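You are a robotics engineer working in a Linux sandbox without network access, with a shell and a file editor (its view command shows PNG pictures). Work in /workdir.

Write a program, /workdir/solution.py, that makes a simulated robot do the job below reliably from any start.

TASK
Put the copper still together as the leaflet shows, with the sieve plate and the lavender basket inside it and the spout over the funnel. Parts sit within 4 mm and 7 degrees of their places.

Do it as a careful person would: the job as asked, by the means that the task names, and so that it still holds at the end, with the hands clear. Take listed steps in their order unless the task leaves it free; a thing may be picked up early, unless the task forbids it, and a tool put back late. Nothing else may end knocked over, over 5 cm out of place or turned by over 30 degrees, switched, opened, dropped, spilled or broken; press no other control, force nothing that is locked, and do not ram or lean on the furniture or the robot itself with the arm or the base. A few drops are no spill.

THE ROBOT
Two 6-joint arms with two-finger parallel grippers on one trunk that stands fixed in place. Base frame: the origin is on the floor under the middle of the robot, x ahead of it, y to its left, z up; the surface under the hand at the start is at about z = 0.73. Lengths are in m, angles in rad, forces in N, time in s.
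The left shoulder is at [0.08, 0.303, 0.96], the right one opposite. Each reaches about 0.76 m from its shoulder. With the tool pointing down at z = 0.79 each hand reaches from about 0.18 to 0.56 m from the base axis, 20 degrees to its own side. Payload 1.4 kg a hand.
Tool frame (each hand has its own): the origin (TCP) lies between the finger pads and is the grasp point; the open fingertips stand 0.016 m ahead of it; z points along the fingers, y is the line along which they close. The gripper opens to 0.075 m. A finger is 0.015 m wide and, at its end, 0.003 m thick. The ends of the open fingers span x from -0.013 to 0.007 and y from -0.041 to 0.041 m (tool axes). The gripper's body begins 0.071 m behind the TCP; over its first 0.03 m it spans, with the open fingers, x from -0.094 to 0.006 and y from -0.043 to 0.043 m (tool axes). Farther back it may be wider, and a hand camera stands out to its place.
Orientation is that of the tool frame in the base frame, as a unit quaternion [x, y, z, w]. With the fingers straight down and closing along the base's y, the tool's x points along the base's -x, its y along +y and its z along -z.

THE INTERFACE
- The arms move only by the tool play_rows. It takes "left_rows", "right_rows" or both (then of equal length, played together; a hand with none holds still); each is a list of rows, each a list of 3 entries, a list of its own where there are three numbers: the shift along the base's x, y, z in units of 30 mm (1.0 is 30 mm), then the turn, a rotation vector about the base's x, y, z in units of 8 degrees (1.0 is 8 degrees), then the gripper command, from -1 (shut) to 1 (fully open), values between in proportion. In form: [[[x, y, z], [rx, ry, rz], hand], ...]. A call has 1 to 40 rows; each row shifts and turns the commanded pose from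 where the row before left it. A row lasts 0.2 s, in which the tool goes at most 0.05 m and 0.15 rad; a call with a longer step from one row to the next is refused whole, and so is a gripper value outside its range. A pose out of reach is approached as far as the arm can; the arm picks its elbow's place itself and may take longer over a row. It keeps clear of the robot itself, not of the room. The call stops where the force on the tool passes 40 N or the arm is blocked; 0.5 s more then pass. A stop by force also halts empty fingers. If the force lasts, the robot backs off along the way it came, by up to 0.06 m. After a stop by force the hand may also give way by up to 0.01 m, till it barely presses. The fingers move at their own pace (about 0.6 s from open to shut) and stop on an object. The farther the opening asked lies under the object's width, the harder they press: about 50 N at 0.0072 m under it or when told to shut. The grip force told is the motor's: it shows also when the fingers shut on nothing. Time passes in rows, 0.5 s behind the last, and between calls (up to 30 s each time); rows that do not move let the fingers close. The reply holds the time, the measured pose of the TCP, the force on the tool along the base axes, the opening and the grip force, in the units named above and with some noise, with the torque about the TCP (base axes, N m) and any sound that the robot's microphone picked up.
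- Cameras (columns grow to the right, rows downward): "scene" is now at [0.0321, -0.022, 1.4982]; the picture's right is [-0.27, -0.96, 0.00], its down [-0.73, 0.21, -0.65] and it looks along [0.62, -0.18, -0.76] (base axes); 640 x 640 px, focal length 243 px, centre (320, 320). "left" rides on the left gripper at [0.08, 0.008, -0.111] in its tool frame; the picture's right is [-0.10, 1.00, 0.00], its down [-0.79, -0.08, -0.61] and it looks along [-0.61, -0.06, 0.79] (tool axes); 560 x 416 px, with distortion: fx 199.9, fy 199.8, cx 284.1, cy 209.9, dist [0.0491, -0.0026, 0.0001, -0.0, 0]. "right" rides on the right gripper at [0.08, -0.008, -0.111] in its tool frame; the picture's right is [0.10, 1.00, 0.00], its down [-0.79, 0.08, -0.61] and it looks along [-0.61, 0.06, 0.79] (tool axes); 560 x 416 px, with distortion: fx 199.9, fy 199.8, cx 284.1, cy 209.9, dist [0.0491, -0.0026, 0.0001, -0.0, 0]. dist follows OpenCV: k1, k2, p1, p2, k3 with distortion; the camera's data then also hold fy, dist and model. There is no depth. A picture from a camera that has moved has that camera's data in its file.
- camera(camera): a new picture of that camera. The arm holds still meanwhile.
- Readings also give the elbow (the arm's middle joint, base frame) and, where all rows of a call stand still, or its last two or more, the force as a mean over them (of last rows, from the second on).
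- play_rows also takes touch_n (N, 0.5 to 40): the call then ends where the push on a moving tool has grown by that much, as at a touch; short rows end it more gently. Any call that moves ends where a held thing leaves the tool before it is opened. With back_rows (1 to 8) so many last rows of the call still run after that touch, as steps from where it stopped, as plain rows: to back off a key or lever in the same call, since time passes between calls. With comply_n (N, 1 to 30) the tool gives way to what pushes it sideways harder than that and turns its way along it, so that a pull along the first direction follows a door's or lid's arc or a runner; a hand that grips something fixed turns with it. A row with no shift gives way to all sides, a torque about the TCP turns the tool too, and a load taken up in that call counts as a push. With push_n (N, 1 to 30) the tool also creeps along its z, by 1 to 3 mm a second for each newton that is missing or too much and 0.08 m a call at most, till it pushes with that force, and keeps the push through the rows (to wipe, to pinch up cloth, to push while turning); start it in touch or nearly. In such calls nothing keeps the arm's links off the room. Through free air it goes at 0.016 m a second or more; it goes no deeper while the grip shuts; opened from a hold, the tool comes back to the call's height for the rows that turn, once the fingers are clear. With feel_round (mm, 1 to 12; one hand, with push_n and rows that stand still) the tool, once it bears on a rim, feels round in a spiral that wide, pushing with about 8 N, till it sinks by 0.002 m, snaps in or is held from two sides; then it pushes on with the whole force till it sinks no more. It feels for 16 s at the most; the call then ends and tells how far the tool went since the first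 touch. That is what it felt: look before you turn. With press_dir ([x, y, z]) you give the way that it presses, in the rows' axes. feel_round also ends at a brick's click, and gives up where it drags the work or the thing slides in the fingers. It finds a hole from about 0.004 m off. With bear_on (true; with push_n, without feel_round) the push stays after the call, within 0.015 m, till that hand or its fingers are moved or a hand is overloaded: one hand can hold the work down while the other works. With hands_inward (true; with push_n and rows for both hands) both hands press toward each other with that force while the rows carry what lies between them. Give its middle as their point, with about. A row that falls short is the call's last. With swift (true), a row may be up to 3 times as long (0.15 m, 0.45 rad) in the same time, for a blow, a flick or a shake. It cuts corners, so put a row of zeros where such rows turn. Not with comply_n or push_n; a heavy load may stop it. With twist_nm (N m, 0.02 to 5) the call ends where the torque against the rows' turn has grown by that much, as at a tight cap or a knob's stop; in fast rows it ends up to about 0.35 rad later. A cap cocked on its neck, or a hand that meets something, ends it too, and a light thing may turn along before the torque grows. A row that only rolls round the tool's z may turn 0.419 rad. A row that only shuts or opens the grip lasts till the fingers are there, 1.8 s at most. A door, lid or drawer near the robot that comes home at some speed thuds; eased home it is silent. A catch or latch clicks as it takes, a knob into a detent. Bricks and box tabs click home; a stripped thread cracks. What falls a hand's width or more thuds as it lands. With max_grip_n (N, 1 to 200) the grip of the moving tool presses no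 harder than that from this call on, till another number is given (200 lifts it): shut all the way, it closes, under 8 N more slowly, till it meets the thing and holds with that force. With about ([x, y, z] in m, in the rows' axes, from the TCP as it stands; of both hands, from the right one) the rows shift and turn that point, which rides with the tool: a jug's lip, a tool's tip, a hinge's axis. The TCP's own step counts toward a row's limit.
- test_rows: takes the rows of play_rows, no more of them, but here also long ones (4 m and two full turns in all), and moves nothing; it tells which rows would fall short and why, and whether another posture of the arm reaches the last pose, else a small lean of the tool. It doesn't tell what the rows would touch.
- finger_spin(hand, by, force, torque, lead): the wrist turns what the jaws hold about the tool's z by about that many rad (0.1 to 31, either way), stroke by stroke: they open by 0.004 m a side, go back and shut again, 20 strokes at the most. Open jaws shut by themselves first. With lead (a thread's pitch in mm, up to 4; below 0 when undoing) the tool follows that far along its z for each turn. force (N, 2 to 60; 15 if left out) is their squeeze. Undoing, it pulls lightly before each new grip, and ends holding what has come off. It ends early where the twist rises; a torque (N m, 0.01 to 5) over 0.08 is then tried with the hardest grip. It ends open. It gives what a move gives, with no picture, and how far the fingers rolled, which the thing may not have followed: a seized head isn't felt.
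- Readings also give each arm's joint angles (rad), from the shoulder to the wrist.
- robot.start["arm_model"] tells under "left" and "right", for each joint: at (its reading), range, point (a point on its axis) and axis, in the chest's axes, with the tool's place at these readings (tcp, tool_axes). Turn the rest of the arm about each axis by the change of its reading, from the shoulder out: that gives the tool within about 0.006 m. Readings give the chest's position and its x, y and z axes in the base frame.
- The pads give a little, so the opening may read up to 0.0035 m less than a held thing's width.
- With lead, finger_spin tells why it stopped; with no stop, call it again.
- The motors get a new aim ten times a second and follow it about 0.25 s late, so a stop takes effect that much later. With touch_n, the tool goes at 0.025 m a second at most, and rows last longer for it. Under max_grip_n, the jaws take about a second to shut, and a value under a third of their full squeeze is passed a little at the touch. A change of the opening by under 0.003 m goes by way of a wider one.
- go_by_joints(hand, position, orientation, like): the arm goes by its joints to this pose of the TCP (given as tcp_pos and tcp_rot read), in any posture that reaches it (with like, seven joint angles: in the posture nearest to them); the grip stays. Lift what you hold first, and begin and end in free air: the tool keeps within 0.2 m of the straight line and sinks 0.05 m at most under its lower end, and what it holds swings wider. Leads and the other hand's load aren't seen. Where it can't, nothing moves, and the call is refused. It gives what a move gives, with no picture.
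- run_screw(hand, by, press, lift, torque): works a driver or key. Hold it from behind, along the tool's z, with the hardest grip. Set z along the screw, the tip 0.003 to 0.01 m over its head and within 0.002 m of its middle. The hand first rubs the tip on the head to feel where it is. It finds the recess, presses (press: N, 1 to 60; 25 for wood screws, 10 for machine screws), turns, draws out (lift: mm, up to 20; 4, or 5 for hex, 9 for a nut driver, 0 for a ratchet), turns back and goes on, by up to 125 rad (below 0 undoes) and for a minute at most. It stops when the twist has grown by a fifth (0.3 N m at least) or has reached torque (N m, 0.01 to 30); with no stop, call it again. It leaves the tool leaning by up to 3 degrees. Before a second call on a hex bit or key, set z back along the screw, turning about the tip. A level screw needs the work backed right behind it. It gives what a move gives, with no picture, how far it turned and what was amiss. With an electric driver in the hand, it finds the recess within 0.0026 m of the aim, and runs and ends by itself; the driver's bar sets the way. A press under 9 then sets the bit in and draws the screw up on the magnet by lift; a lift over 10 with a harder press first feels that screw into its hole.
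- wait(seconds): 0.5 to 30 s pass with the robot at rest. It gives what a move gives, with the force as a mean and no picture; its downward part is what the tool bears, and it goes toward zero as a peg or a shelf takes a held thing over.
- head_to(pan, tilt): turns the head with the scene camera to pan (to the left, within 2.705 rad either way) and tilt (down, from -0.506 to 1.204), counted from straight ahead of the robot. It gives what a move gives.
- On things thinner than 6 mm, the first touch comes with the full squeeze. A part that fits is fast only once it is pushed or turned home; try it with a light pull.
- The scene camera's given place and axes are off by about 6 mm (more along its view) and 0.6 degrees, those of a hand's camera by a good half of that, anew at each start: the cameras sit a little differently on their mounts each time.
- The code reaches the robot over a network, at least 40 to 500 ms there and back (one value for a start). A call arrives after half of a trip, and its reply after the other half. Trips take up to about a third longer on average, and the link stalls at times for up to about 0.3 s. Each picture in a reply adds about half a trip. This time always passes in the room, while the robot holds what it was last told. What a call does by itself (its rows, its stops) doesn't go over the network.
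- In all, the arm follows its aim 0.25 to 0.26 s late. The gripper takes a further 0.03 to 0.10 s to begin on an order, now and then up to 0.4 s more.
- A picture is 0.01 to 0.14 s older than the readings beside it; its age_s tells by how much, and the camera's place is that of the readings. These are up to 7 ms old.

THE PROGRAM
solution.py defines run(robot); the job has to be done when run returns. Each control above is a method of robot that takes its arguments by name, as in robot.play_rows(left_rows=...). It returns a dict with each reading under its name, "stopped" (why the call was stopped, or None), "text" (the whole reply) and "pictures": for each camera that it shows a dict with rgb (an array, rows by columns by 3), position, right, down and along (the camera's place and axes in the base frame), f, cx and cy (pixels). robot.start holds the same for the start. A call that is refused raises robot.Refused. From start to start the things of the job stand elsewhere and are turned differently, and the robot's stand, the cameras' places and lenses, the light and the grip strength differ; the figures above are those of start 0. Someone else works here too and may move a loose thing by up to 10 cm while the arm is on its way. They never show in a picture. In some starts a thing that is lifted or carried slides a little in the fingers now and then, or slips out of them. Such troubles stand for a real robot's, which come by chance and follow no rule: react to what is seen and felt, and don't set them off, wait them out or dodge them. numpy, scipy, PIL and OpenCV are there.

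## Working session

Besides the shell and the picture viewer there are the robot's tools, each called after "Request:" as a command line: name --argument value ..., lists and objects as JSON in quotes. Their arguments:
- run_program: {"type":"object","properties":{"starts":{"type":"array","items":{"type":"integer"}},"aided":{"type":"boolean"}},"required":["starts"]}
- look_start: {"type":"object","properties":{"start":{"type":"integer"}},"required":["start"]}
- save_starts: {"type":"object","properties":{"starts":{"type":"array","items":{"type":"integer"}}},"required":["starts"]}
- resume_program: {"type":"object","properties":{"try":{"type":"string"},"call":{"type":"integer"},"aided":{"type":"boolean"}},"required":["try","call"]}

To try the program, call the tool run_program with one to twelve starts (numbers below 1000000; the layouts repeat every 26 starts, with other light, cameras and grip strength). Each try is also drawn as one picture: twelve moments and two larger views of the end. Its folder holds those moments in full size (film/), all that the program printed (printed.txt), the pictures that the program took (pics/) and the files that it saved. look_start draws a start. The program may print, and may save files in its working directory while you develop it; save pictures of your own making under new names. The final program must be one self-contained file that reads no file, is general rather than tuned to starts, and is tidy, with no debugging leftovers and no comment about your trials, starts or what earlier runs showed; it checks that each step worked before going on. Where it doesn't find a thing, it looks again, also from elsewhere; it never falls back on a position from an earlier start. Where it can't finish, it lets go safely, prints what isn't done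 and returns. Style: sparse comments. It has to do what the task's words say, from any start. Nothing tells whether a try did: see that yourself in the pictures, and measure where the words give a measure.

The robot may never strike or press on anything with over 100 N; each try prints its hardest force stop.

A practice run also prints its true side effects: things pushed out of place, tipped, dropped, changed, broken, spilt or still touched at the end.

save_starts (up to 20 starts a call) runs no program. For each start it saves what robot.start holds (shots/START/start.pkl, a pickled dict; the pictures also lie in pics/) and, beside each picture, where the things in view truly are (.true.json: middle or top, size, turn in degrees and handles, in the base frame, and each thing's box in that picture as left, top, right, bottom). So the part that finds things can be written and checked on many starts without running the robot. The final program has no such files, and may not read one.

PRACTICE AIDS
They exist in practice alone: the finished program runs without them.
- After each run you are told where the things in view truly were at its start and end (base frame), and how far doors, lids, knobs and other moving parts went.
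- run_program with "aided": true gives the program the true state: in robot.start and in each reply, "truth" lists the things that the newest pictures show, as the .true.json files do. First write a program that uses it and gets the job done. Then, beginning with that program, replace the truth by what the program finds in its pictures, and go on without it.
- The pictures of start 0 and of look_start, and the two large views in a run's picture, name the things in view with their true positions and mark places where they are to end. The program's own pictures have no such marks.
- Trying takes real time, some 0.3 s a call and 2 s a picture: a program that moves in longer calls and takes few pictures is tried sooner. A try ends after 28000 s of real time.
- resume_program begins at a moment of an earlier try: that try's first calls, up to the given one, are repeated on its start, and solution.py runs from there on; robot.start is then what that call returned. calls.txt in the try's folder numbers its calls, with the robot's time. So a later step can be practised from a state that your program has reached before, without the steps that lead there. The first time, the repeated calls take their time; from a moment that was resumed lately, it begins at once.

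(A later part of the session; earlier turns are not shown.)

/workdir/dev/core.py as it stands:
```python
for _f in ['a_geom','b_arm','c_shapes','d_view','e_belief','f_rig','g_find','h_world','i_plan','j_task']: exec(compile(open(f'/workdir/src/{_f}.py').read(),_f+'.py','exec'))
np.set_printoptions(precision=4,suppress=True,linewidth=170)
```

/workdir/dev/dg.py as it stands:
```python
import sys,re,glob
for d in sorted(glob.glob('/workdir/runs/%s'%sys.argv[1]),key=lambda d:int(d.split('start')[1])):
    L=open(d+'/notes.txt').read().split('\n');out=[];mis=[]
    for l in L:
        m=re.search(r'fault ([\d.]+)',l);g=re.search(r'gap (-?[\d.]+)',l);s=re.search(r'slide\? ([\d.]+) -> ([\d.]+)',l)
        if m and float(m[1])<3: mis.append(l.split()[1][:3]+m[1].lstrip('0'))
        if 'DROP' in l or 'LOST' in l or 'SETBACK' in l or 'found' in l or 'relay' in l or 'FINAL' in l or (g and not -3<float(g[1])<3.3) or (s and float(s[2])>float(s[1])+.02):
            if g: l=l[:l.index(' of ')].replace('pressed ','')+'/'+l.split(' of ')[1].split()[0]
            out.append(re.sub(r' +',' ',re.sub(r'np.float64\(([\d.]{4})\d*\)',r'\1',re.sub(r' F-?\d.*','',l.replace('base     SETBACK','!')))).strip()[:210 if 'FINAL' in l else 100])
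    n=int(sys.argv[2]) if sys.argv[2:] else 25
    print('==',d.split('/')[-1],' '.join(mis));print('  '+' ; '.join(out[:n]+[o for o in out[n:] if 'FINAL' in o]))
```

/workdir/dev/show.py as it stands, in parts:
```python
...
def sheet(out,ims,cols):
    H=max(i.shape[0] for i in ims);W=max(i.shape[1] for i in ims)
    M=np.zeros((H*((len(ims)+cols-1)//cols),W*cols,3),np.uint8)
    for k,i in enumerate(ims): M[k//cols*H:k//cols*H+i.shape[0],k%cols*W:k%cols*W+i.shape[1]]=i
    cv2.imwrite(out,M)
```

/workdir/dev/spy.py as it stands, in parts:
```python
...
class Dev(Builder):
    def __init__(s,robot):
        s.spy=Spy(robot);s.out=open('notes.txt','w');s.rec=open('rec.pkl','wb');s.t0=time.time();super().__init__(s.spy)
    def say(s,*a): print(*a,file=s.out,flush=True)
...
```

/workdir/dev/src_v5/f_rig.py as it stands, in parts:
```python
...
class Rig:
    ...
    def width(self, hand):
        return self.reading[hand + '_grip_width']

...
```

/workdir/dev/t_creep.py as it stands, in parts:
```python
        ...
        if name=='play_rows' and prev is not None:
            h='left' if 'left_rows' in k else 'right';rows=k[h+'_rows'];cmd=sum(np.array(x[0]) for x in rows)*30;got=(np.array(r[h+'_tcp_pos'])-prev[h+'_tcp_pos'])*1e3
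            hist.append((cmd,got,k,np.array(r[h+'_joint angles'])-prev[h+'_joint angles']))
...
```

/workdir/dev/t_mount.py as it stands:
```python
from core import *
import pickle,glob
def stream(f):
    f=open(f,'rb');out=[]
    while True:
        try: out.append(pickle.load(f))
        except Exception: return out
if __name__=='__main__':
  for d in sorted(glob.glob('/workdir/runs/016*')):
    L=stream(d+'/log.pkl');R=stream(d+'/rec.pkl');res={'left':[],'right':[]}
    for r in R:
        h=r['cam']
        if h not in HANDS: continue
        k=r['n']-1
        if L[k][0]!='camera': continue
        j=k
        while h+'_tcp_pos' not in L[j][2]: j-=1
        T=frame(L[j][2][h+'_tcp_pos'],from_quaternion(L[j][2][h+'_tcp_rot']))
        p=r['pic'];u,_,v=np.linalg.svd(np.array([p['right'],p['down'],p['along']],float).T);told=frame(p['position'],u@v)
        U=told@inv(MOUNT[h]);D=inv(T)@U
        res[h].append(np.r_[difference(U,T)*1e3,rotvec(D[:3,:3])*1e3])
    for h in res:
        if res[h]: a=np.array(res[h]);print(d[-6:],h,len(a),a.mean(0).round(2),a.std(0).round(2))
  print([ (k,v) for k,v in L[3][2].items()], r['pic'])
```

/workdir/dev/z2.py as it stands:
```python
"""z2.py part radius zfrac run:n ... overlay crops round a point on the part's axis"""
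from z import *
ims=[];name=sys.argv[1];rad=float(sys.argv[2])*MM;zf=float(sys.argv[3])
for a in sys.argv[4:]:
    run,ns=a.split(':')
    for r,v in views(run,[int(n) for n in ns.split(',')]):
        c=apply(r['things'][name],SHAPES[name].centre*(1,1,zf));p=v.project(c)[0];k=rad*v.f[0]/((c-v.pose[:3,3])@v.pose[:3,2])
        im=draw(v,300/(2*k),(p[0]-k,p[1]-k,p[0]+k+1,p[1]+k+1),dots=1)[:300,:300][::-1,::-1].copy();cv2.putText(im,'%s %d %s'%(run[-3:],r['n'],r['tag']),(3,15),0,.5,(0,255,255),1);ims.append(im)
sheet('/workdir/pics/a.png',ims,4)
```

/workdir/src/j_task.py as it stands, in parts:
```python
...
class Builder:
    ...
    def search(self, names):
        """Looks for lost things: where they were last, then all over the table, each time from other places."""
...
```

Request:
run_program --starts '[24,25,2,4,5,6]' --aided true

```text
start 24: the program ran to its end; ended at 1230 s after 630 calls; force stops 0; side effects: none; picture: runs/025_start24/film.png
truly, at the start (base frame, m): still base middle [0.419, 0.021, 0.741], turned -93.0 degrees; spirit burner middle [0.329, 0.289, 0.758], turned -15.0 degrees; stove ring middle [0.417, 0.23, 0.766], turned 72.0 degrees; copper boiler middle [0.477, 0.362, 0.773], turned -90.0 degrees; sieve plate middle [0.452, 0.443, 0.743], turned -69.0 degrees; copper column middle [0.544, 0.088, 0.756], turned 61.0 degrees; lavender basket middle [0.262, 0.436, 0.749], turned 6.0 degrees; square pillar middle [0.267, -0.211, 0.773], turned -83.0 degrees; blue receiving flask middle [0.524, -0.067, 0.754], turned 78.0 degrees; porcelain funnel middle [0.258, -0.066, 0.745], turned 140.0 degrees; cooling bucket middle [0.391, -0.372, 0.781], turned -104.0 degrees; cooling coil middle [0.38, -0.228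, 0.785], turned 47.0 degrees; swan neck middle [0.491, -0.252, 0.782], turned -83.0 degrees; thermometer middle [0.469, -0.365, 0.745], turned 45.0 degrees; cooler board middle [0.38, -0.267, 0.766], turned -83.0 degrees; boiler board middle [0.385, 0.31, 0.736], turned -90.0 degrees
truly, at the end (base frame, m): still base middle [0.419, 0.021, 0.741], turned -93.0 degrees; spirit burner middle [0.423, 0.106, 0.762], turned -41.0 degrees; stove ring middle [0.424, 0.107, 0.77], turned 61.0 degrees; copper boiler middle [0.424, 0.106, 0.823], turned -118.0 degrees; copper column middle [0.424, 0.106, 0.876], turned 84.0 degrees; lavender basket middle [0.424, 0.106, 0.893], turned -50.0 degrees; onion helmet middle [0.768, 0.332, 0.753], turned -178.0 degrees; square pillar middle [0.418, -0.013, 0.773], turned -93.0 degrees; blue receiving flask middle [0.415, -0.075, 0.764], turned 82.0 degrees; porcelain funnel middle [0.414, -0.074, 0.791], turned 100.0 degrees; cooling bucket middle [0.417, -0.031, 0.837], turned -94.0 degrees; cooling coil middle [0.418, -0.013, 0.855], turned 66.0 degrees; swan neck middle [0.491, -0.252, 0.782], turned -83.0 degrees; thermometer middle [0.469, -0.365, 0.745], turned 45.0 degrees; cooler board middle [0.38, -0.267, 0.766], turned -83.0 degrees; boiler board middle [0.385, 0.31, 0.736], turned -90.0 degrees
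not done: ['helmet', 'swan', 'thermometer'] {'flask': 1, 'pillar': 3, 'recover': 4.499999999999999, 'doubt helmet': 14, 'burner': 1, 'funnel': 3, 'stove': 1, 'bucket': 1, 'boiler': 1, 'coil': 1, 'sieve': 1, 'column': 3, 'basket': 1, 'helmet': 13}
calls 630 real 1406 cpu 205 mem 326

start 25: the program ran to its end; ended at 1937 s after 913 calls; force stops 0; side effects: none; picture: runs/025_start25/film.png
truly, at the start (base frame, m): still base middle [0.421, -0.072, 0.741], turned -55.0 degrees; spirit burner middle [0.514, 0.23, 0.758], turned 8.0 degrees; stove ring middle [0.449, 0.339, 0.754], turned 160.0 degrees; copper boiler middle [0.65, 0.359, 0.765], turned -102.0 degrees; sieve plate middle [0.436, 0.233, 0.755], turned -73.0 degrees; copper column middle [0.441, 0.148, 0.764], turned -91.0 degrees; lavender basket middle [0.348, 0.352, 0.749], turned -7.0 degrees; onion helmet middle [0.538, 0.147, 0.766], turned -91.0 degrees; square pillar middle [0.33, -0.29, 0.773], turned -90.0 degrees; blue receiving flask middle [0.409, -0.389, 0.77], turned 101.0 degrees; porcelain funnel middle [0.297, -0.474, 0.745], turned 101.0 degrees; cooling bucket middle [0.498, -0.523, 0.751], turned 25.0 degrees; cooling coil middle [0.464, -0.292, 0.785], turned -179.0 degrees; swan neck middle [0.547, -0.36, 0.782], turned -90.0 degrees; thermometer middle [0.37, -0.493, 0.745], turned -4.0 degrees; cooler board middle [0.435, -0.36, 0.766], turned -90.0 degrees
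truly, at the end (base frame, m): still base middle [0.422, -0.072, 0.741], turned -55.0 degrees; spirit burner middle [0.373, -0.001, 0.762], turned -168.0 degrees; stove ring middle [0.373, -0.002, 0.77], turned 119.0 degrees; copper boiler middle [0.374, -0.002, 0.823], turned -143.0 degrees; copper column middle [0.374, -0.002, 0.876], turned 171.0 degrees; onion helmet middle [0.374, -0.002, 0.922], turned -47.0 degrees; square pillar middle [0.442, -0.1, 0.773], turned -55.0 degrees; blue receiving flask middle [0.476, -0.152, 0.764], turned 133.0 degrees; porcelain funnel middle [0.477, -0.15, 0.791], turned 167.0 degrees; cooling bucket middle [0.453, -0.116, 0.837], turned -56.0 degrees; cooling coil middle [0.442, -0.1, 0.855], turned -152.0 degrees; swan neck middle [0.408, -0.05, 0.93], turned -55.0 degrees; thermometer middle [0.374, -0.001, 0.977], turned -39.0 degrees; cooler board middle [0.435, -0.36, 0.766], turned -90.0 degrees; boiler board middle [0.447, 0.2, 0.736], turned -91.0 degrees
not done: [] {'flask': 1, 'pillar': 1, 'burner': 1, 'funnel': 3, 'recover': 1.5, 'stove': 1, 'bucket': 2, 'boiler': 1, 'coil': 1, 'sieve': 1, 'column': 3, 'basket': 1, 'helmet': 3, 'swan': 5, 'thermometer': 3, 'doubt funnel': 1, 'doubt thermometer': 1}
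calls 913 real 2344 cpu 433 mem 487

start 2: the program ran to its end; ended at 2600 s after 1149 calls; force stops 0; side effects: st pot on the floor; picture: runs/025_start2/film.png
truly, at the start (base frame, m): still base middle [0.462, -0.161, 0.741], turned -89.0 degrees; spirit burner middle [0.355, 0.092, 0.758], turned -150.0 degrees; stove ring middle [0.352, 0.264, 0.754], turned 59.0 degrees; copper boiler middle [0.539, 0.29, 0.765], turned 81.0 degrees; sieve plate middle [0.298, 0.036, 0.755], turned 27.0 degrees; copper column middle [0.602, -0.031, 0.756], turned 115.0 degrees; lavender basket middle [0.36, -0.175, 0.749], turned 139.0 degrees; onion helmet middle [0.489, 0.062, 0.766], turned -95.0 degrees; square pillar middle [0.33, -0.39, 0.773], turned -90.0 degrees; blue receiving flask middle [0.323, -0.273, 0.754], turned 104.0 degrees; porcelain funnel middle [0.595, -0.512, 0.745], turned 21.0 degrees; cooling bucket middle [0.404, -0.506, 0.781], turned 93.0 degrees; cooling coil middle [0.592, -0.334, 0.775], turned -87.0 degrees; swan neck middle [0.547, -0.46, 0.782], turned -90.0 degrees; thermometer middle [0.29, -0.352, 0.745], turned -3.0 degrees; boiler board middle [0.401, 0.122, 0.736], turned -95.0 degrees
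truly, at the end (base frame, m): still base middle [0.431, -0.167, 0.741], turned -99.0 degrees; spirit burner middle [0.444, -0.083, 0.762], turned -130.0 degrees; stove ring middle [0.444, -0.084, 0.77], turned 26.0 degrees; copper boiler middle [0.678, 0.714, 0.036], turned 82.0 degrees; sieve plate middle [0.298, 0.036, 0.755], turned 27.0 degrees; copper column middle [0.602, -0.031, 0.756], turned 115.0 degrees; lavender basket middle [0.344, -0.175, 0.749], turned 148.0 degrees; onion helmet middle [0.489, 0.062, 0.766], turned -95.0 degrees; square pillar middle [0.426, -0.201, 0.773], turned 81.0 degrees; blue receiving flask middle [0.417, -0.262, 0.764], turned 40.0 degrees; porcelain funnel middle [0.417, -0.263, 0.791], turned 56.0 degrees; cooling bucket middle [0.423, -0.219, 0.837], turned -99.0 degrees; cooling coil middle [0.592, -0.334, 0.775], turned -87.0 degrees; swan neck middle [0.547, -0.46, 0.782], turned -90.0 degrees; thermometer middle [0.29, -0.352, 0.745], turned -3.0 degrees; cooler board middle [0.435, -0.46, 0.766], turned -90.0 degrees
not done: ['boiler', 'coil', 'sieve', 'column', 'basket', 'helmet', 'swan', 'thermometer'] {'flask': 9, 'recover': 5.399999999999999, 'doubt base': 11, 'base': 2, 'doubt boiler': 3, 'doubt sieve': 1, 'doubt column': 1, 'doubt basket': 1, 'basket': 1, 'pillar': 5, 'doubt flask': 1, 'burner': 1, 'funnel': 1, 'stove': 1, 'bucket': 3, 'boiler': 14}
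calls 1149 real 3051 cpu 638 mem 327

start 4: the program ran to its end; ended at 2594 s after 962 calls; force stops 0; side effects: st pot on the floor; picture: runs/025_start4/film.png
truly, at the start (base frame, m): still base middle [0.474, -0.093, 0.741], turned -26.0 degrees; spirit burner middle [0.346, 0.217, 0.758], turned 6.0 degrees; stove ring middle [0.516, 0.304, 0.754], turned 50.0 degrees; copper boiler middle [0.621, 0.29, 0.768], turned 36.0 degrees; sieve plate middle [0.352, 0.307, 0.743], turned -147.0 degrees; copper column middle [0.48, 0.108, 0.764], turned -90.0 degrees; lavender basket middle [0.465, 0.196, 0.761], turned 75.0 degrees; onion helmet middle [0.577, 0.108, 0.766], turned -90.0 degrees; square pillar middle [0.381, -0.338, 0.773], turned -92.0 degrees; blue receiving flask middle [0.356, -0.56, 0.754], turned -163.0 degrees; porcelain funnel middle [0.581, -0.258, 0.745], turned -158.0 degrees; cooling bucket middle [0.455, -0.472, 0.781], turned -126.0 degrees; cooling coil middle [0.445, -0.263, 0.769], turned 0.0 degrees; swan neck middle [0.595, -0.417, 0.782], turned -92.0 degrees; thermometer middle [0.334, -0.245, 0.745], turned -117.0 degrees; cooler board middle [0.483, -0.413, 0.766], turned -92.0 degrees
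truly, at the end (base frame, m): still base middle [0.474, -0.093, 0.741], turned -26.0 degrees; spirit burner middle [0.398, -0.056, 0.762], turned -160.0 degrees; stove ring middle [0.398, -0.057, 0.77], turned 2.0 degrees; sieve plate middle [0.352, 0.307, 0.743], turned -147.0 degrees; copper column middle [0.48, 0.108, 0.764], turned -90.0 degrees; lavender basket middle [0.465, 0.196, 0.761], turned 75.0 degrees; onion helmet middle [0.577, 0.108, 0.766], turned -90.0 degrees; square pillar middle [0.506, -0.109, 0.773], turned -26.0 degrees; blue receiving flask middle [0.561, -0.135, 0.764], turned 49.0 degrees; porcelain funnel middle [0.563, -0.135, 0.791], turned -168.0 degrees; cooling bucket middle [0.522, -0.117, 0.837], turned -26.0 degrees; cooling coil middle [0.445, -0.263, 0.769], turned 0.0 degrees; swan neck middle [0.595, -0.416, 0.782], turned -92.0 degrees; thermometer middle [0.334, -0.245, 0.745], turned -117.0 degrees; cooler board middle [0.483, -0.413, 0.766], turned -92.0 degrees; boiler board middle [0.485, 0.16, 0.736], turned -90.0 degrees
not done: ['boiler', 'coil', 'sieve', 'column', 'basket', 'helmet', 'swan', 'thermometer'] {'flask': 11, 'recover': 5.999999999999998, 'doubt flask': 2, 'pillar': 1, 'doubt boiler': 1, 'burner': 3, 'funnel': 1, 'stove': 1, 'bucket': 3, 'boiler': 14}
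calls 962 real 2794 cpu 615 mem 337

start 5: the program ran to its end; ended at 1251 s after 590 calls; force stops 0; side effects: none; picture: runs/025_start5/film.png
truly, at the start (base frame, m): still base middle [0.515, -0.225, 0.741], turned -90.0 degrees; spirit burner middle [0.474, 0.001, 0.756], turned -108.0 degrees; stove ring middle [0.355, 0.203, 0.754], turned -116.0 degrees; copper boiler middle [0.564, 0.104, 0.773], turned -91.0 degrees; sieve plate middle [0.489, 0.134, 0.755], turned -170.0 degrees; copper column middle [0.662, 0.208, 0.756], turned -131.0 degrees; lavender basket middle [0.612, -0.025, 0.761], turned -156.0 degrees; onion helmet middle [0.447, 0.221, 0.758], turned 82.0 degrees; square pillar middle [0.376, -0.44, 0.773], turned -90.0 degrees; blue receiving flask middle [0.472, -0.646, 0.754], turned 140.0 degrees; porcelain funnel middle [0.658, -0.215, 0.745], turned 31.0 degrees; cooling bucket middle [0.375, -0.242, 0.765], turned 172.0 degrees; cooling coil middle [0.446, -0.454, 0.785], turned -111.0 degrees; thermometer middle [0.367, -0.319, 0.745], turned -38.0 degrees; cooler board middle [0.482, -0.51, 0.766], turned -90.0 degrees; boiler board middle [0.471, 0.053, 0.736], turned -91.0 degrees
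truly, at the end (base frame, m): still base middle [0.515, -0.225, 0.741], turned -90.0 degrees; stove ring middle [0.516, -0.14, 0.77], turned -155.0 degrees; copper boiler middle [0.517, -0.14, 0.823], turned -115.0 degrees; sieve plate middle [0.518, -0.141, 0.855], turned -178.0 degrees; copper column middle [0.752, 0.204, 0.751], turned 164.0 degrees; lavender basket middle [0.609, -0.027, 0.761], turned -156.0 degrees; onion helmet middle [0.447, 0.221, 0.758], turned 82.0 degrees; square pillar middle [0.515, -0.26, 0.773], turned -90.0 degrees; blue receiving flask middle [0.516, -0.323, 0.764], turned -168.0 degrees; porcelain funnel middle [0.518, -0.323, 0.791], turned 45.0 degrees; cooling bucket middle [0.516, -0.278, 0.837], turned -90.0 degrees; cooling coil middle [0.516, -0.261, 0.855], turned 180.0 degrees; swan neck middle [0.594, -0.509, 0.782], turned -90.0 degrees; thermometer middle [0.367, -0.319, 0.745], turned -38.0 degrees; cooler board middle [0.482, -0.51, 0.766], turned -90.0 degrees; boiler board middle [0.468, 0.051, 0.736], turned -91.0 degrees
not done: ['column', 'basket', 'helmet', 'swan', 'thermometer'] {'flask': 1, 'doubt coil': 1, 'pillar': 1, 'burner': 1, 'funnel': 3, 'recover': 4.499999999999999, 'doubt base': 2, 'stove': 1, 'bucket': 4, 'doubt column': 12, 'boiler': 2, 'coil': 3, 'sieve': 1, 'column': 14}
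calls 590 real 1363 cpu 232 mem 317

start 6: the program ran to its end; ended at 2121 s after 940 calls; force stops 0; side effects: none; picture: runs/025_start6/film.png
truly, at the start (base frame, m): still base middle [0.415, -0.125, 0.741], turned -90.0 degrees; spirit burner middle [0.391, 0.127, 0.758], turned 166.0 degrees; stove ring middle [0.308, 0.165, 0.766], turned 167.0 degrees; copper boiler middle [0.587, 0.258, 0.765], turned -67.0 degrees; sieve plate middle [0.314, 0.003, 0.743], turned 119.0 degrees; copper column middle [0.528, -0.026, 0.756], turned 10.0 degrees; lavender basket middle [0.334, 0.287, 0.749], turned -166.0 degrees; onion helmet middle [0.477, 0.108, 0.766], turned -90.0 degrees; square pillar middle [0.28, -0.34, 0.773], turned -90.0 degrees; blue receiving flask middle [0.391, -0.335, 0.77], turned -78.0 degrees; porcelain funnel middle [0.558, -0.488, 0.745], turned 22.0 degrees; cooling bucket middle [0.376, -0.547, 0.767], turned -159.0 degrees; cooling coil middle [0.296, -0.222, 0.769], turned -41.0 degrees; swan neck middle [0.497, -0.41, 0.782], turned -90.0 degrees; thermometer middle [0.23, -0.358, 0.745], turned -56.0 degrees; boiler board middle [0.385, 0.16, 0.736], turned -90.0 degrees
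truly, at the end (base frame, m): still base middle [0.416, -0.124, 0.741], turned -90.0 degrees; spirit burner middle [0.416, -0.04, 0.762], turned 45.0 degrees; stove ring middle [0.416, -0.039, 0.77], turned 160.0 degrees; copper boiler middle [0.417, -0.039, 0.823], turned -113.0 degrees; copper column middle [0.417, -0.04, 0.876], turned -47.0 degrees; onion helmet middle [0.417, -0.039, 0.922], turned -95.0 degrees; square pillar middle [0.416, -0.159, 0.773], turned -90.0 degrees; blue receiving flask middle [0.417, -0.221, 0.764], turned -142.0 degrees; porcelain funnel middle [0.416, -0.22, 0.791], turned 52.0 degrees; cooling bucket middle [0.416, -0.177, 0.837], turned -92.0 degrees; cooling coil middle [0.417, -0.159, 0.855], turned -45.0 degrees; swan neck middle [0.334, -0.381, 0.755], turned 162.0 degrees; thermometer middle [0.23, -0.358, 0.745], turned -56.0 degrees; cooler board middle [0.385, -0.41, 0.766], turned -90.0 degrees; boiler board middle [0.385, 0.16, 0.736], turned -90.0 degrees
not done: ['swan', 'thermometer'] {'flask': 3, 'recover': 2.1, 'doubt coil': 1, 'pillar': 2, 'burner': 1, 'funnel': 1, 'stove': 3, 'doubt pillar': 1, 'bucket': 1, 'boiler': 1, 'coil': 1, 'sieve': 1, 'column': 1, 'basket': 1, 'helmet': 3, 'swan': 14}
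calls 940 real 3958 cpu 2063 mem 1414
```

```bash
cd /workdir; python dev/dg.py '025*' 60 | cut -c1-3600
```

```text
== 025_start2 fla.28 fla.16 pil.33 bur.11 fun.26 sto.32 buc.35
  45 flask DROP at [ 0.34 -0.27 0.75] ; 49 flask slide? 0.11 -> 0.47 [-23.2 -3.2 -15.1 -6.1 43.4 0.3] ; 51 flask slide? 0.11 -> 0.46 [-23. -3.6 -15.3 -6.6 43.1 -0.1] ; 62 flask slide? 0.02 -> 0.40 [-24.6 -4.1 -15.9 -6.9 45.1 -0.4] ; 66 flask gap -4.6/6.1 ; 67 flask slide? 0.08 -> 0.38 [ -1.2 -0.3 -18.5 -0.2 1.5 -0. ] ; 67 ! the seat of the flask has moved ; 74 base LOST ; 80 base found {'base': None} ; 95 base LOST ; 101 base found {'base': None} ; 111 basket LOST ; 117 basket found {'basket': (0.71, 0.71, 0.56)} ; 120 flask slide? 0.12 -> 0.40 [-13. -0.8 -19.9 -1.9 21.3 0.3] ; 122 flask slide? 0.11 -> 0.42 [-13.3 -1.2 -21.6 -2.8 25.1 0.5] ; 126 flask slide? 0.13 -> 0.46 [-14.8 -1. -18.9 -2.2 23.3 0.4] ; 131 flask slide? 0.11 -> 0.39 [ 2.2 0.3 -21.2 0.1 -2.8 -0. ] ; 139 flask LOST ; 152 flask found {'flask': (0.69, 0.69, 0.5)} ; 152 flask plan right c12.3 lean 11 10 relay t90 ; 172 ! the right arm: stopped in row 8 (right hand): the held thing left the tool; the commanded pose ; 173 ! the flask slipped out of the fingers ; 183 flask found {'flask': (0.76, 0.76, 0.5)} ; 199 flask slide? 0.45 -> 0.66 [-2.8 -0.6 3.1 -2.5 14.5 0.2] ; 213 flask gap -6.2/0.6 ; 219 flask plan right c23.5 lean 30 60 relay t0 ; 277 flask gap 4.8/6.1 ; 315 pillar DROP at [ 0.37 -0.38 0.78] ; 319 pillar slide? 0.36 -> 0.49 [ 1.8 0.2 -22.8 -0.1 -1.5 -0.2] ; 320 ! the pillar has slid in the fingers ; 345 pillar gap 8.1/12.1 ; 377 pillar gap -14.1/12.1 ; 382 pillar slide? 0.32 -> 0.43 [ 18.2 -2.2 2. -2.1 -15.8 1.2] ; 386 pillar slide? 0.32 -> 0.45 [ 17.1 -1.8 4.9 -1.8 -14.7 0.8] ; 396 pillar gap -9.8/12.1 ; 399 pillar slide?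 0.34 -> 0.47 [ 22.7 -1.9 -7.2 -2. -20.5 -1.2] ; 403 pillar slide? 0.28 -> 0.44 [ 18.9 -1.7 2.1 -1.4 -16.5 -1.1] ; 412 pillar gap -9.9/12.1 ; 415 pillar slide? 0.34 -> 0.45 [ 20.2 -1.5 0.5 -1.3 -17.5 0.6] ; 419 pillar slide? 0.36 -> 0.46 [ 20.2 -1.5 1.8 -1.3 -17.7 0.7] ; 429 pillar gap -9.5/12.1 ; 433 pillar slide? 0.34 -> 0.46 [ 17.2 -1.2 5.5 -1.1 -15.6 0.1] ; 458 pillar LOST ; 470 pillar found {'pillar': (0.75, 0.75, 0.5)} ; 470 pillar plan right c21.4 lean 0 0 relay t90 ; 665 bucket DROP at [ 0.45 -0.42 0.81] ; 668 ! the bucket slipped out of the fingers ; 677 bucket found {'bucket': (0.50, 0.65, 0.56)} ; 733 boiler DROP at [0.54 0.26 0.76] ; 736 ! the boiler slipped out of the fingers ; 745 boiler found {} ; 765 boiler found {} ; 765 ! not found: boiler ; 777 boiler found {} ; 798 boiler found {} ; 798 ! not found: boiler ; 810 boiler found {} ; 831 boiler found {} ; 831 ! not found: boiler ; 839 boiler found {} ; 999 FINAL fl1.4 pi0.7t180 bu0.3 fu1.2 st1.0 bu0.9 bo1144.2t98z-787 co226.7t26z-78 si213.5z-100 co204.9z-120 ba198.1z-144 he217.7z-156 sw368.6y9z-148 th387.9z-233
== 025_start4 fla.22 pil.26 bur.13 fun.50 sto.20 buc.34
  35 ! the flask is not where it was ; 41 flask LOST ; 47 flask found {'flask': (0.66, 0.64, 0.56)} ; 67 flask DROP at [ 0.58 -0.51 0.81] ; 70 ! the flask slipped out of the fingers ; 79 flask found {} ; 100 flask found {'flask': (0.46, 0.46, 0.44)} ; 100 ! no way to take the flask ; 104 flask plan right c45.0T lean 35 31 relay t90 ; 134 flask plan left c20.2 lean 31 60 relay t0 ; 151 ! the left arm: stopped in row 8 (left hand): the held thing left the tool; the commanded pose i ; 152 ! the flask slipped out of the fingers ; 161 flask found {} ; 181 flask found {'flask': (0.76, 0.76, 0.5)} ; 181 flask plan right c15.1 lean 10 10 relay t90 ; 227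 flask slide? 0.43 -> 0.67 [ 2.5 -2.4 1.9 -4.8 -4.8 0. ] ; 285 pillar gap 12.3/12.1 ; 306 pillar gap 12.7/12.1 ; 309 pillar slide? 0.47 -> 0.59 [ 2.1 4.5 -2.7 5.4 -2.5 0.5] ; 333 pillar slide? 0.51 -> 0.54 [ 0.1 0.3 -1.3 -0.3 0.1 0. ] ; 358 burner DROP at [0.4 0.14 0.77] ; 361 ! the burner slipped out of the fingers ; 370 burner found {'burner': (0.58, 0.59, 0.56)} ; 496 bucket DROP at [ 0.5 -0.37 0.78] ; 499 ! the bucket slipped out of the fingers ; 508 bucket found {} ; 529 bucket found {'bucket': (0.60, 0.63, 0.56)} ; 582 boiler DROP at [0.66 0.21 0.81] ; 585 ! the boiler slipped out of the fingers ; 594 boiler found {} ; 614 boiler found {} ; 614 ! not found: boiler ; 622 boiler found {} ; 643 boiler found {} ; 643 ! not found: boiler ; 651 boiler found {} ; 672 boiler found {} ; 672 ! not found: boiler ; 680 boiler found {} ; 701 boiler found {} ; 701 ! not found: boiler ; 709 boiler found {} ; 730 boiler found {} ; 730 ! not found: boiler ; 738 boiler found {} ; 759 boiler found {} ; 759 ! not found: boiler ; 767 boiler found {} ; 788 boiler found {} ; 788 ! not found: boiler ; 796 boiler found {} ; 817 boiler found {} ; 817 ! not found: boiler ; 825 boiler found {} ; 846 boiler found {} ; 846 ! not found: boiler ; 854 boiler found {} ; 875 boiler found {} ; 875 ! not found: boiler ; 883 boiler found {} ; 999 FINAL fl0.6 pi0.9 bu0.5 fu1.9 st1.3 bu0.6 bo1044.7t82z-785 co186.3z-84 si382.4z-112 co214.8z-112 ba292.1z-132 he288.7z-156 sw393.0y-66z-148 th306.8z-233
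== 025_start5 fla.19 pil.39 bur.30 fun.44 sto.32 buc.31 boi.92 boi.76 coi.29 sie.57
  162 funnel DROP at [ 0.64 -0.22 0.75] ; 165 ! the funnel slipped out of the fingers ; 178 funnel found {'funnel': (0.69, 0.70, 0.56)} ; 269 bucket DROP at [ 0.44 -0.22 0.81] ; 272 ! the bucket slipped out of the fingers ; 281 bucket found {'bucket': (0.58, 0.62, 0.5)} ; 286 bucket plan right c10.3 lean 30 60 relay t0 ; 404 coil DROP at [ 0.47 -0.39 0.82] ; 407 ! the coil slipped out of the fingers ; 416 coil found {'coil': (0.61, 0.61, 0.5)} ; 513 column DROP at [0.68 0.15 0.79] ; 516 ! the column slipped out of the fingers ; 525 column found {} ; 545 column found {'column': (0.57, 0.57, 0.5)} ; 545 ! no way to take the column ; 549 ! no way to take the column ; 553 ! no way to take the column ; 557 ! no way to take the column ; 561 ! no way to take the column ; 565 ! no way to take the column ; 569 ! no way to take the column ; 573 ! no way to take the column ; 577 ! no way to take the column ; 581 ! no way to take the column ; 585 ! no way to take the column ; 589 ! no way to take the column ; 999 FINAL fl1.4 pi0.0 bu1.0 fu3.2 st1.0 bu1.1 bo2.0 co2.1 si3.2 co436.0t90z-125 ba197.6z-132 he402.3z-164 sw352.3z-148 th329.0z-233
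== 025_start6 fla.11 pil.12 bur.34 fun.25 sto.13 pil.18 buc.23 boi.37 coi.36 sie.19 col.17 bas.41 hel.38
  45 flask DROP at [ 0.4 -0.3 0.77] ; 48 ! the flask slipped out of the fingers ; 57 flask found {'flask': (0.60, 0.75, 0.5)} ; 86 flask gap 4.5/6.1 ; 126 pillar DROP at [ 0.31 -0.32 0.78] ; 130 pillar slide? 0.40 -> 0.49 [ 0.4 -0.2 -21.5 0.1 -0.6 0.2] ; 131 ! the pillar has slid in the fingers ; 156 pillar gap 6.4/12.1 ; 188 pillar gap 14.8/12.1 ; 307 stove DROP at [0.38 0.08 0.79] ; 310 ! the stove slipped out of the fingers ; 319 stove found {'stove': (0.66, 0.66, 0.56)} ; 469 coil slide? 0.43 -> 0.48 [-6.3 -3.1 1. -2.1 4.3 0. ] ; 610 helmet DROP at [0.48 0.08 0.79] ; 613 ! the helmet slipped out of the fingers ; 622 helmet found {'helmet': (0.69, 0.68, 0.56)} ; 678 swan DROP at [ 0.5 -0.26 0.86] ; 681 ! the swan slipped out of the fingers ; 690 swan found {'swan': (0.52, 0.51, 0.5)} ; 690 swan plan right c48.8 lean 12 0 relay t90 ; 696 swan LOST ; 702 swan found {} ; 723 swan found {'swan': (0.39, 0.37, 0.38)} ; 723 swan plan right c57.3T lean 5 5 relay t106 ; 729 swan LOST ; 735 swan found {} ; 756 swan found {'swan': (0.43, 0.54, 0.44)} ; 756 swan plan right c60.4T lean 10 10 relay t114 ; 775 swan slide? 0.19 -> 0.46 [ 0.3 4.1 6.7 -4.3 2.1 -1.9] ; 793 swan LOST ; 799 swan found {} ; 820 swan found {'swan': (0.45, 0.45, 0.38)} ; 820 swan plan right c30.1 lean 38 60 relay t0 ; 826 swan LOST ; 832 swan found {} ; 853 swan found {'swan': (0.55, 0.55, 0.38)} ; 853 swan plan right c40.0 lean 37 60 relay t0 ; 859 swan LOST ; 865 swan found {} ; 886 swan found {} ; 886 ! not found: swan ; 892 swan found {} ; 913 swan found {} ; 913 ! not found: swan ; 919 swan found {} ; 940 swan found {} ; 940 ! not found: swan ; 999 FINAL fl1.0 pi0.0 bu1.0 fu1.0 st0.0 bu0.5y-2 bo1.0 co1.8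 si1.0 co1.4 ba2.2 he1.0 sw342.5t96y-108z-175 th436.6z-233
== 025_start24 fla.39 pil.48 bur.31 fun.34 sto.11 buc.36 boi.20 coi.21 sie.24 col.14 bas.29
  78 pillar DROP at [ 0.33 -0.14 0.79] ; 81 ! the pillar slipped out of the fingers ; 90 pillar found {} ; 111 pillar found {'pillar': (0.70, 0.69, 0.47)} ; 213 funnel DROP at [ 0.28 -0.05 0.77] ; 216 ! the funnel slipped out of the fingers ; 225 funnel found {'funnel': (0.69, 0.69, 0.56)} ; 471 column DROP at [0.52 0.08 0.79] ; 474 ! the column slipped out of the fingers ; 483 column found {'column': (0.55, 0.53, 0.53)} ; 573 helmet DROP at [0.69 0.29 0.9 ] ; 576 ! the helmet slipped out of the fingers ; 585 helmet found {'helmet': (0.51, 0.53, 0.5)} ; 585 ! no way to take the helmet ; 589 ! no way to take the helmet ; 593 ! no way to take the helmet ; 597 ! no way to take the helmet ; 601 ! no way to take the helmet ; 605 ! no way to take the helmet ; 609 ! no way to take the helmet ; 613 ! no way to take the helmet ; 617 ! no way to take the helmet ; 621 ! no way to take the helmet ; 625 ! no way to take the helmet ; 999 FINAL fl1.4 pi1.3 bu0.5 fu1.9 st1.2 bu1.6 bo0.6 co2.0 si1.2 co0.6 ba0.6 he445.4t123z-169 sw340.8y10z-148 th527.3z-233
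== 025_start25 fla.25 pil.20 bur.28 fun.37 sto.32 buc.22 boi.39 coi.61 sie.27 col.23 bas.14 hel.20 swa.10 the.17 fun.29 the.35
  93 pillar slide? 0.50 -> 0.56 [ 0.2 0.3 -1.8 -0.1 0.4 0.1] ; 150 funnel DROP at [ 0.34 -0.44 0.78] ; 153 ! the funnel slipped out of the fingers ; 162 funnel found {} ; 183 funnel found {'funnel': (0.64, 0.63, 0.56)} ; 255 bucket plan right c13.6 lean 21 21 relay t90 ; 462 column DROP at [0.44 0.13 0.79] ; 465 ! the column slipped out of the fingers ; 474 column found {'column': (0.62, 0.63, 0.56)} ; 567 helmet DROP at [0.53 0.1 0.81] ; 570 ! the helmet slipped out of the fingers ; 579 helmet found {'helmet': (0.60, 0.59, 0.5)} ; 637 swan DROP at [ 0.55 -0.29 0.84] ; 640 ! the swan slipped out of the fingers ; 649 swan found {} ; 670 swan found {'swan': (0.40, 0.51, 0.44)} ; 670 swan plan right c43.7T lean 1 1 relay t77 ; 703 swan plan right c33.4T lean 37 59 relay t3 ; 729 swan slide? 0.47 -> 0.58 [ 3. 4.6 -6.2 1.3 -1.2 -0.2] ; 743 swan gap 3.9/9.1 ; 824 thermometer DROP at [ 0.43 -0.43 0.8 ] ; 827 ! the thermometer slipped out of the fingers ; 836 thermometer found {} ; 857 thermometer found {'thermometer': (0.54, 0.54, 0.5)} ; 999 FINAL fl1.7 pi0.7 bu1.4 fu1.6 st0.4 bu0.4 bo0.8 co1.6 si1.0 co0.8 ba1.6 he0.8 sw1.4 th1.9
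```

```bash
cd /workdir/dev; python - <<'E'
from core import *
from t_mount import stream
import glob,re
for f in sorted(glob.glob('/workdir/runs/0*/log.pkl')):
    try: L=list(stream(f))
    except Exception as e: continue
    notes=open(f.replace('log.pkl','notes.txt')).read().split('\n') if glob.glob(f.replace('log.pkl','notes.txt')) else []
    for l in notes:
        m=re.search(r'the (\w+) slipped out',l)
        if not m: continue
        n=int(l[:4]);part=m[1]
        if any('DROP' in x and 0<=n-int(x[:4])<5 for x in notes if x): continue
        sh=[int(x[:4]) for x in notes if x and 'shut' in x and int(x[:4])<n][-1]
        h='left' if 'left_rows' in L[sh-1][1] else 'right';p0=np.array(L[sh-1][2][h+'_tcp_pos']);t0=L[sh-1][2]['t']
        print(f[14:-8],part,' '.join('[%s t%.1f d%.0f z%.0f w%.0f %s]'%(len(k.get(h+'_rows',[])),r['t']-t0,norm((np.array(r[h+'_tcp_pos'])-p0)[:2])*1e3,(r[h+'_tcp_pos'][2]-p0[2])*1e3,r[h+'_grip_width']*1e3,(r.get('stopped') or '')[:18]) for nm,k,r in L[sh:n] if h+'_tcp_pos' in r), [re.findall(r'(?:sound|hear|thud)[^\n]{0,50}',r['text']) for nm,k,r in L[sh:n]][-2:])
E
```

```text
016_start2 coil [6 t2.5 d4 z30 w0 stopped in row 6 (] [[]]
019_start0 bucket [11 t2.8 d1 z84 w27 stopped in row 10 ] [18 t7.7 d227 z93 w0 ] [[], []]
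019_start12 burner [5 t1.9 d4 z17 w29 ] [15 t7.3 d317 z37 w0 stopped in row 15 ] [[], []]
019_start13 stove [5 t1.7 d6 z13 w56 ] [24 t5.9 d198 z104 w25 stopped in row 11 ] [17 t10.3 d539 z77 w0 ] [[], []]
019_start13 boiler [5 t1.7 d8 z13 w41 ] [6 t4.8 d6 z34 w12 stopped in row 6 (] [6 t7.1 d2 z29 w0 ] [[], []]
019_start14 coil [5 t1.6 d3 z14 w17 ] [26 t7.2 d174 z135 w0 stopped in row 10 ] [[], []]
022_start15 boiler [5 t1.9 d5 z12 w42 ] [14 t5.3 d134 z92 w9 stopped in row 9 (] [9 t8.2 d267 z83 w1 ] [[], []]
024_start10 swan [6 t2.1 d3 z24 w17 ] [16 t5.7 d118 z102 w1 stopped in row 7 (] [[], []]
024_start22 basket [6 t1.9 d2 z31 w11 ] [24 t6.9 d237 z159 w0 stopped in row 17 ] [[], ['heard: thud']]
024_start22 basket [7 t2.1 d1 z38 w34 ] [30 t12.8 d331 z36 w14 stopped in row 30 ] [28 t21.3 d4 z48 w0 ] [[], []]
025_start2 flask [5 t1.6 d3 z17 w33 ] [18 t4.8 d71 z61 w15 stopped in row 8 (] [10 t7.7 d2 z21 w1 ] [[], []]
025_start4 flask [8 t2.3 d1 z58 w15 stopped in row 8 (] [28 t9.1 d297 z57 w0 ] [[], []]
```

```bash
cd /workdir/dev; awk '$1>=678' ../runs/025_start6/notes.txt | grep ' swan ' | cut -c1-140 | sed 's/ F-\?[0-9][^|]*|/ |/' | grep -v search | head -50; python z2.py swan 85 1 025_start6:692,694,696,725,727,758,760,822,824,826,855,857
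```

```text
678 swan     DROP at [ 0.5  -0.26  0.86] F-0 0 -1 w17
681 base     SETBACK the swan slipped out of the fingers
690 swan     found {'swan': (np.float64(0.5262993630880636), np.float64(0.5127132403499397), 0.5)}
690 swan     plan right c48.8 lean 12 0 relay t90
692 swan     inspect   | swan 0.37/52 | abs t114 b-t -5.3 -33.9 -15.4 t95.2
694 swan     inspect   | swan 0.11/47 | abs t114 b-t -4.4 -35.5 -17.7 t95.3
696 swan     inspect   | swan 0.05/52 | abs t114 b-t -4.9 -34.9 -17.5 t94.7
696 swan     LOST     
702 swan     found {} 
723 swan     found {'swan': (np.float64(0.39082945615749975), np.float64(0.3768245710339291), 0.38)}
723 swan     plan right c57.3T lean 5 5 relay t106
725 swan     inspect   | swan 0.52/65 | abs t114 b-t -1.8 0.8 -12.2 t112.8
727 swan     inspect   | swan 0.27/108 | abs t114 b-t -1.5 -0.4 -8.6 t114.6
729 swan     inspect   | swan 0.36/118 helm 0.80/40 | abs t114 b-t -1.5 -0.5 -7.8 t113.6
729 swan     LOST     
735 swan     found {} 
756 swan     found {'swan': (np.float64(0.43462470007271103), np.float64(0.5464668195786708), 0.44)}
756 swan     plan right c60.4T lean 10 10 relay t114
758 swan     inspect   | swan 0.64/149 | abs t114 b-t -0.7 -5.3 -4.3 t112.7
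760 swan     inspect   | swan 0.46/153 | abs t114 b-t -0.6 -5.3 -4.8 t113.7
760 swan     fault 77.16
762 swan     hover     e1.4 -0.7 73.7 r0.9 | swan 0.43/145 | abs t114 b-t -0.5 -5.2 -4.7 t113.4
767 swan     at grasp  e-1.2 -1.8 4.9 r0.6 | swan 0.43/124 | abs t114 b-t -0.4 -5.1 -4.5 t113.3
773 swan     shut 8.6 of 8.8 e1.4 0.2 1.4 r0.6
775 swan     slide? 0.19 -> 0.46 [ 0.3  4.1  6.7 -4.3  2.1 -1.9] F-0 -1 -1 w9
776 swan     lifted    | swan 0.55/118 | abs t114 b-t -1.9 -6.2 2.0 t114.2
778 swan     slide? 0.44 -> 0.41 [ 0.  -0.3 -0.8 -0.   0.1 -0.2] F-0 0 -0 w9
778 swan     over      e2.4 2.5 24.7 r1.8 | swan 0.44/114 | abs t112 b-t -3.0 -2.7 1.7 t112.2
780 swan     slide? 0.43 -> 0.39 [-0.  -0.1 -0.   0.1  0.   0. ] F0 0 -1 w9
780 swan     near      e0.6 -0.3 22.3 r0.9 | swan 0.43/114 | abs t114 b-t -2.8 -3.5 1.3 t113.6
784 swan     aligned   e-0.1 -0.4 2.3 r0.5 F0 1 -0 w9
785 swan     pressed gap 0.4 of 0.0 0.4/1.6 F-0 -0 2 w9
789 swan     left      | swan 0.30/138 | abs t96 b-t -3.9 0.1 0.9 t91.3
791 swan     inspect   | swan 0.40/168 | abs t96 b-t -3.0 -1.3 -1.8 t91.1
793 swan     inspect   | swan 0.23/133 helm 0.73/28 | abs t96 b-t -3.0 -1.2 -1.7 t90.1
793 swan     LOST     
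799 swan     found {} 
820 swan     found {'swan': (np.float64(0.45259817428401905), np.float64(0.4517154009691058), 0.38)}
820 swan     plan right c30.1 lean 38 60 relay t0
822 swan     inspect   | swan 0.18/50 | abs t96 b-t 1.2 -4.0 2.7 t92.8
824 swan     inspect   | swan 0.34/159 | abs t96 b-t 2.2 -3.5 3.4 t87.7
826 swan     inspect   | swan 0.36/149 | abs t96 b-t 2.5 -3.9 2.5 t86.3
826 swan     LOST     
832 swan     found {} 
853 swan     found {'swan': (np.float64(0.5586726314290532), np.float64(0.5584555212558997), 0.38)}
853 swan     plan right c40.0 lean 37 60 relay t0
855 swan     inspect   | swan 0.26/53 | abs t96 b-t -1.0 -7.7 -1.6 t95.8
857 swan     inspect   | swan 0.39/147 | abs t96 b-t -2.0 -6.6 -0.6 t90.3
859 swan     inspect   | swan 0.41/130 | abs t96 b-t -2.5 -5.6 -0.5 t90.2
859 swan     LOST     
```

View /workdir/pics/a.png

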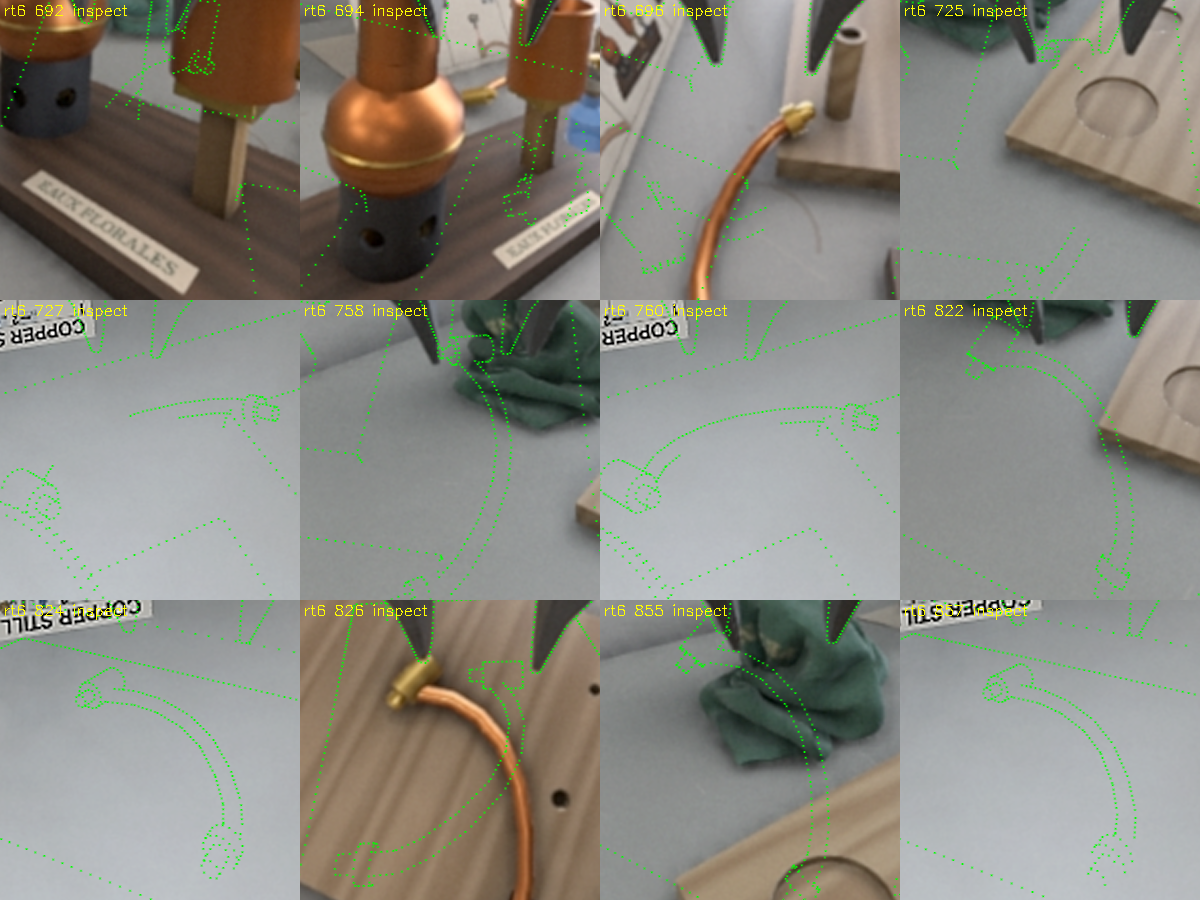

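```bash
cd /workdir; ls runs/025_start6/pics | wc -l; cat > dev/vs.py <<'E'
import sys,glob,cv2,numpy as np
from show import sheet
ims=[]
for n in sys.argv[2:]:
    f=glob.glob('/workdir/runs/%s/v%03d_*'%(sys.argv[1],int(n)))[0];im=cv2.resize(cv2.imread(f),(700,520),interpolation=cv2.INTER_AREA);cv2.putText(im,f.split('/')[-1],(3,15),0,.5,(0,255,255),1);ims.append(im)
sheet('/workdir/pics/a.png',ims,2)
E
cd dev; python vs.py 025_start6 760 791 826 859
```

```text
586
```

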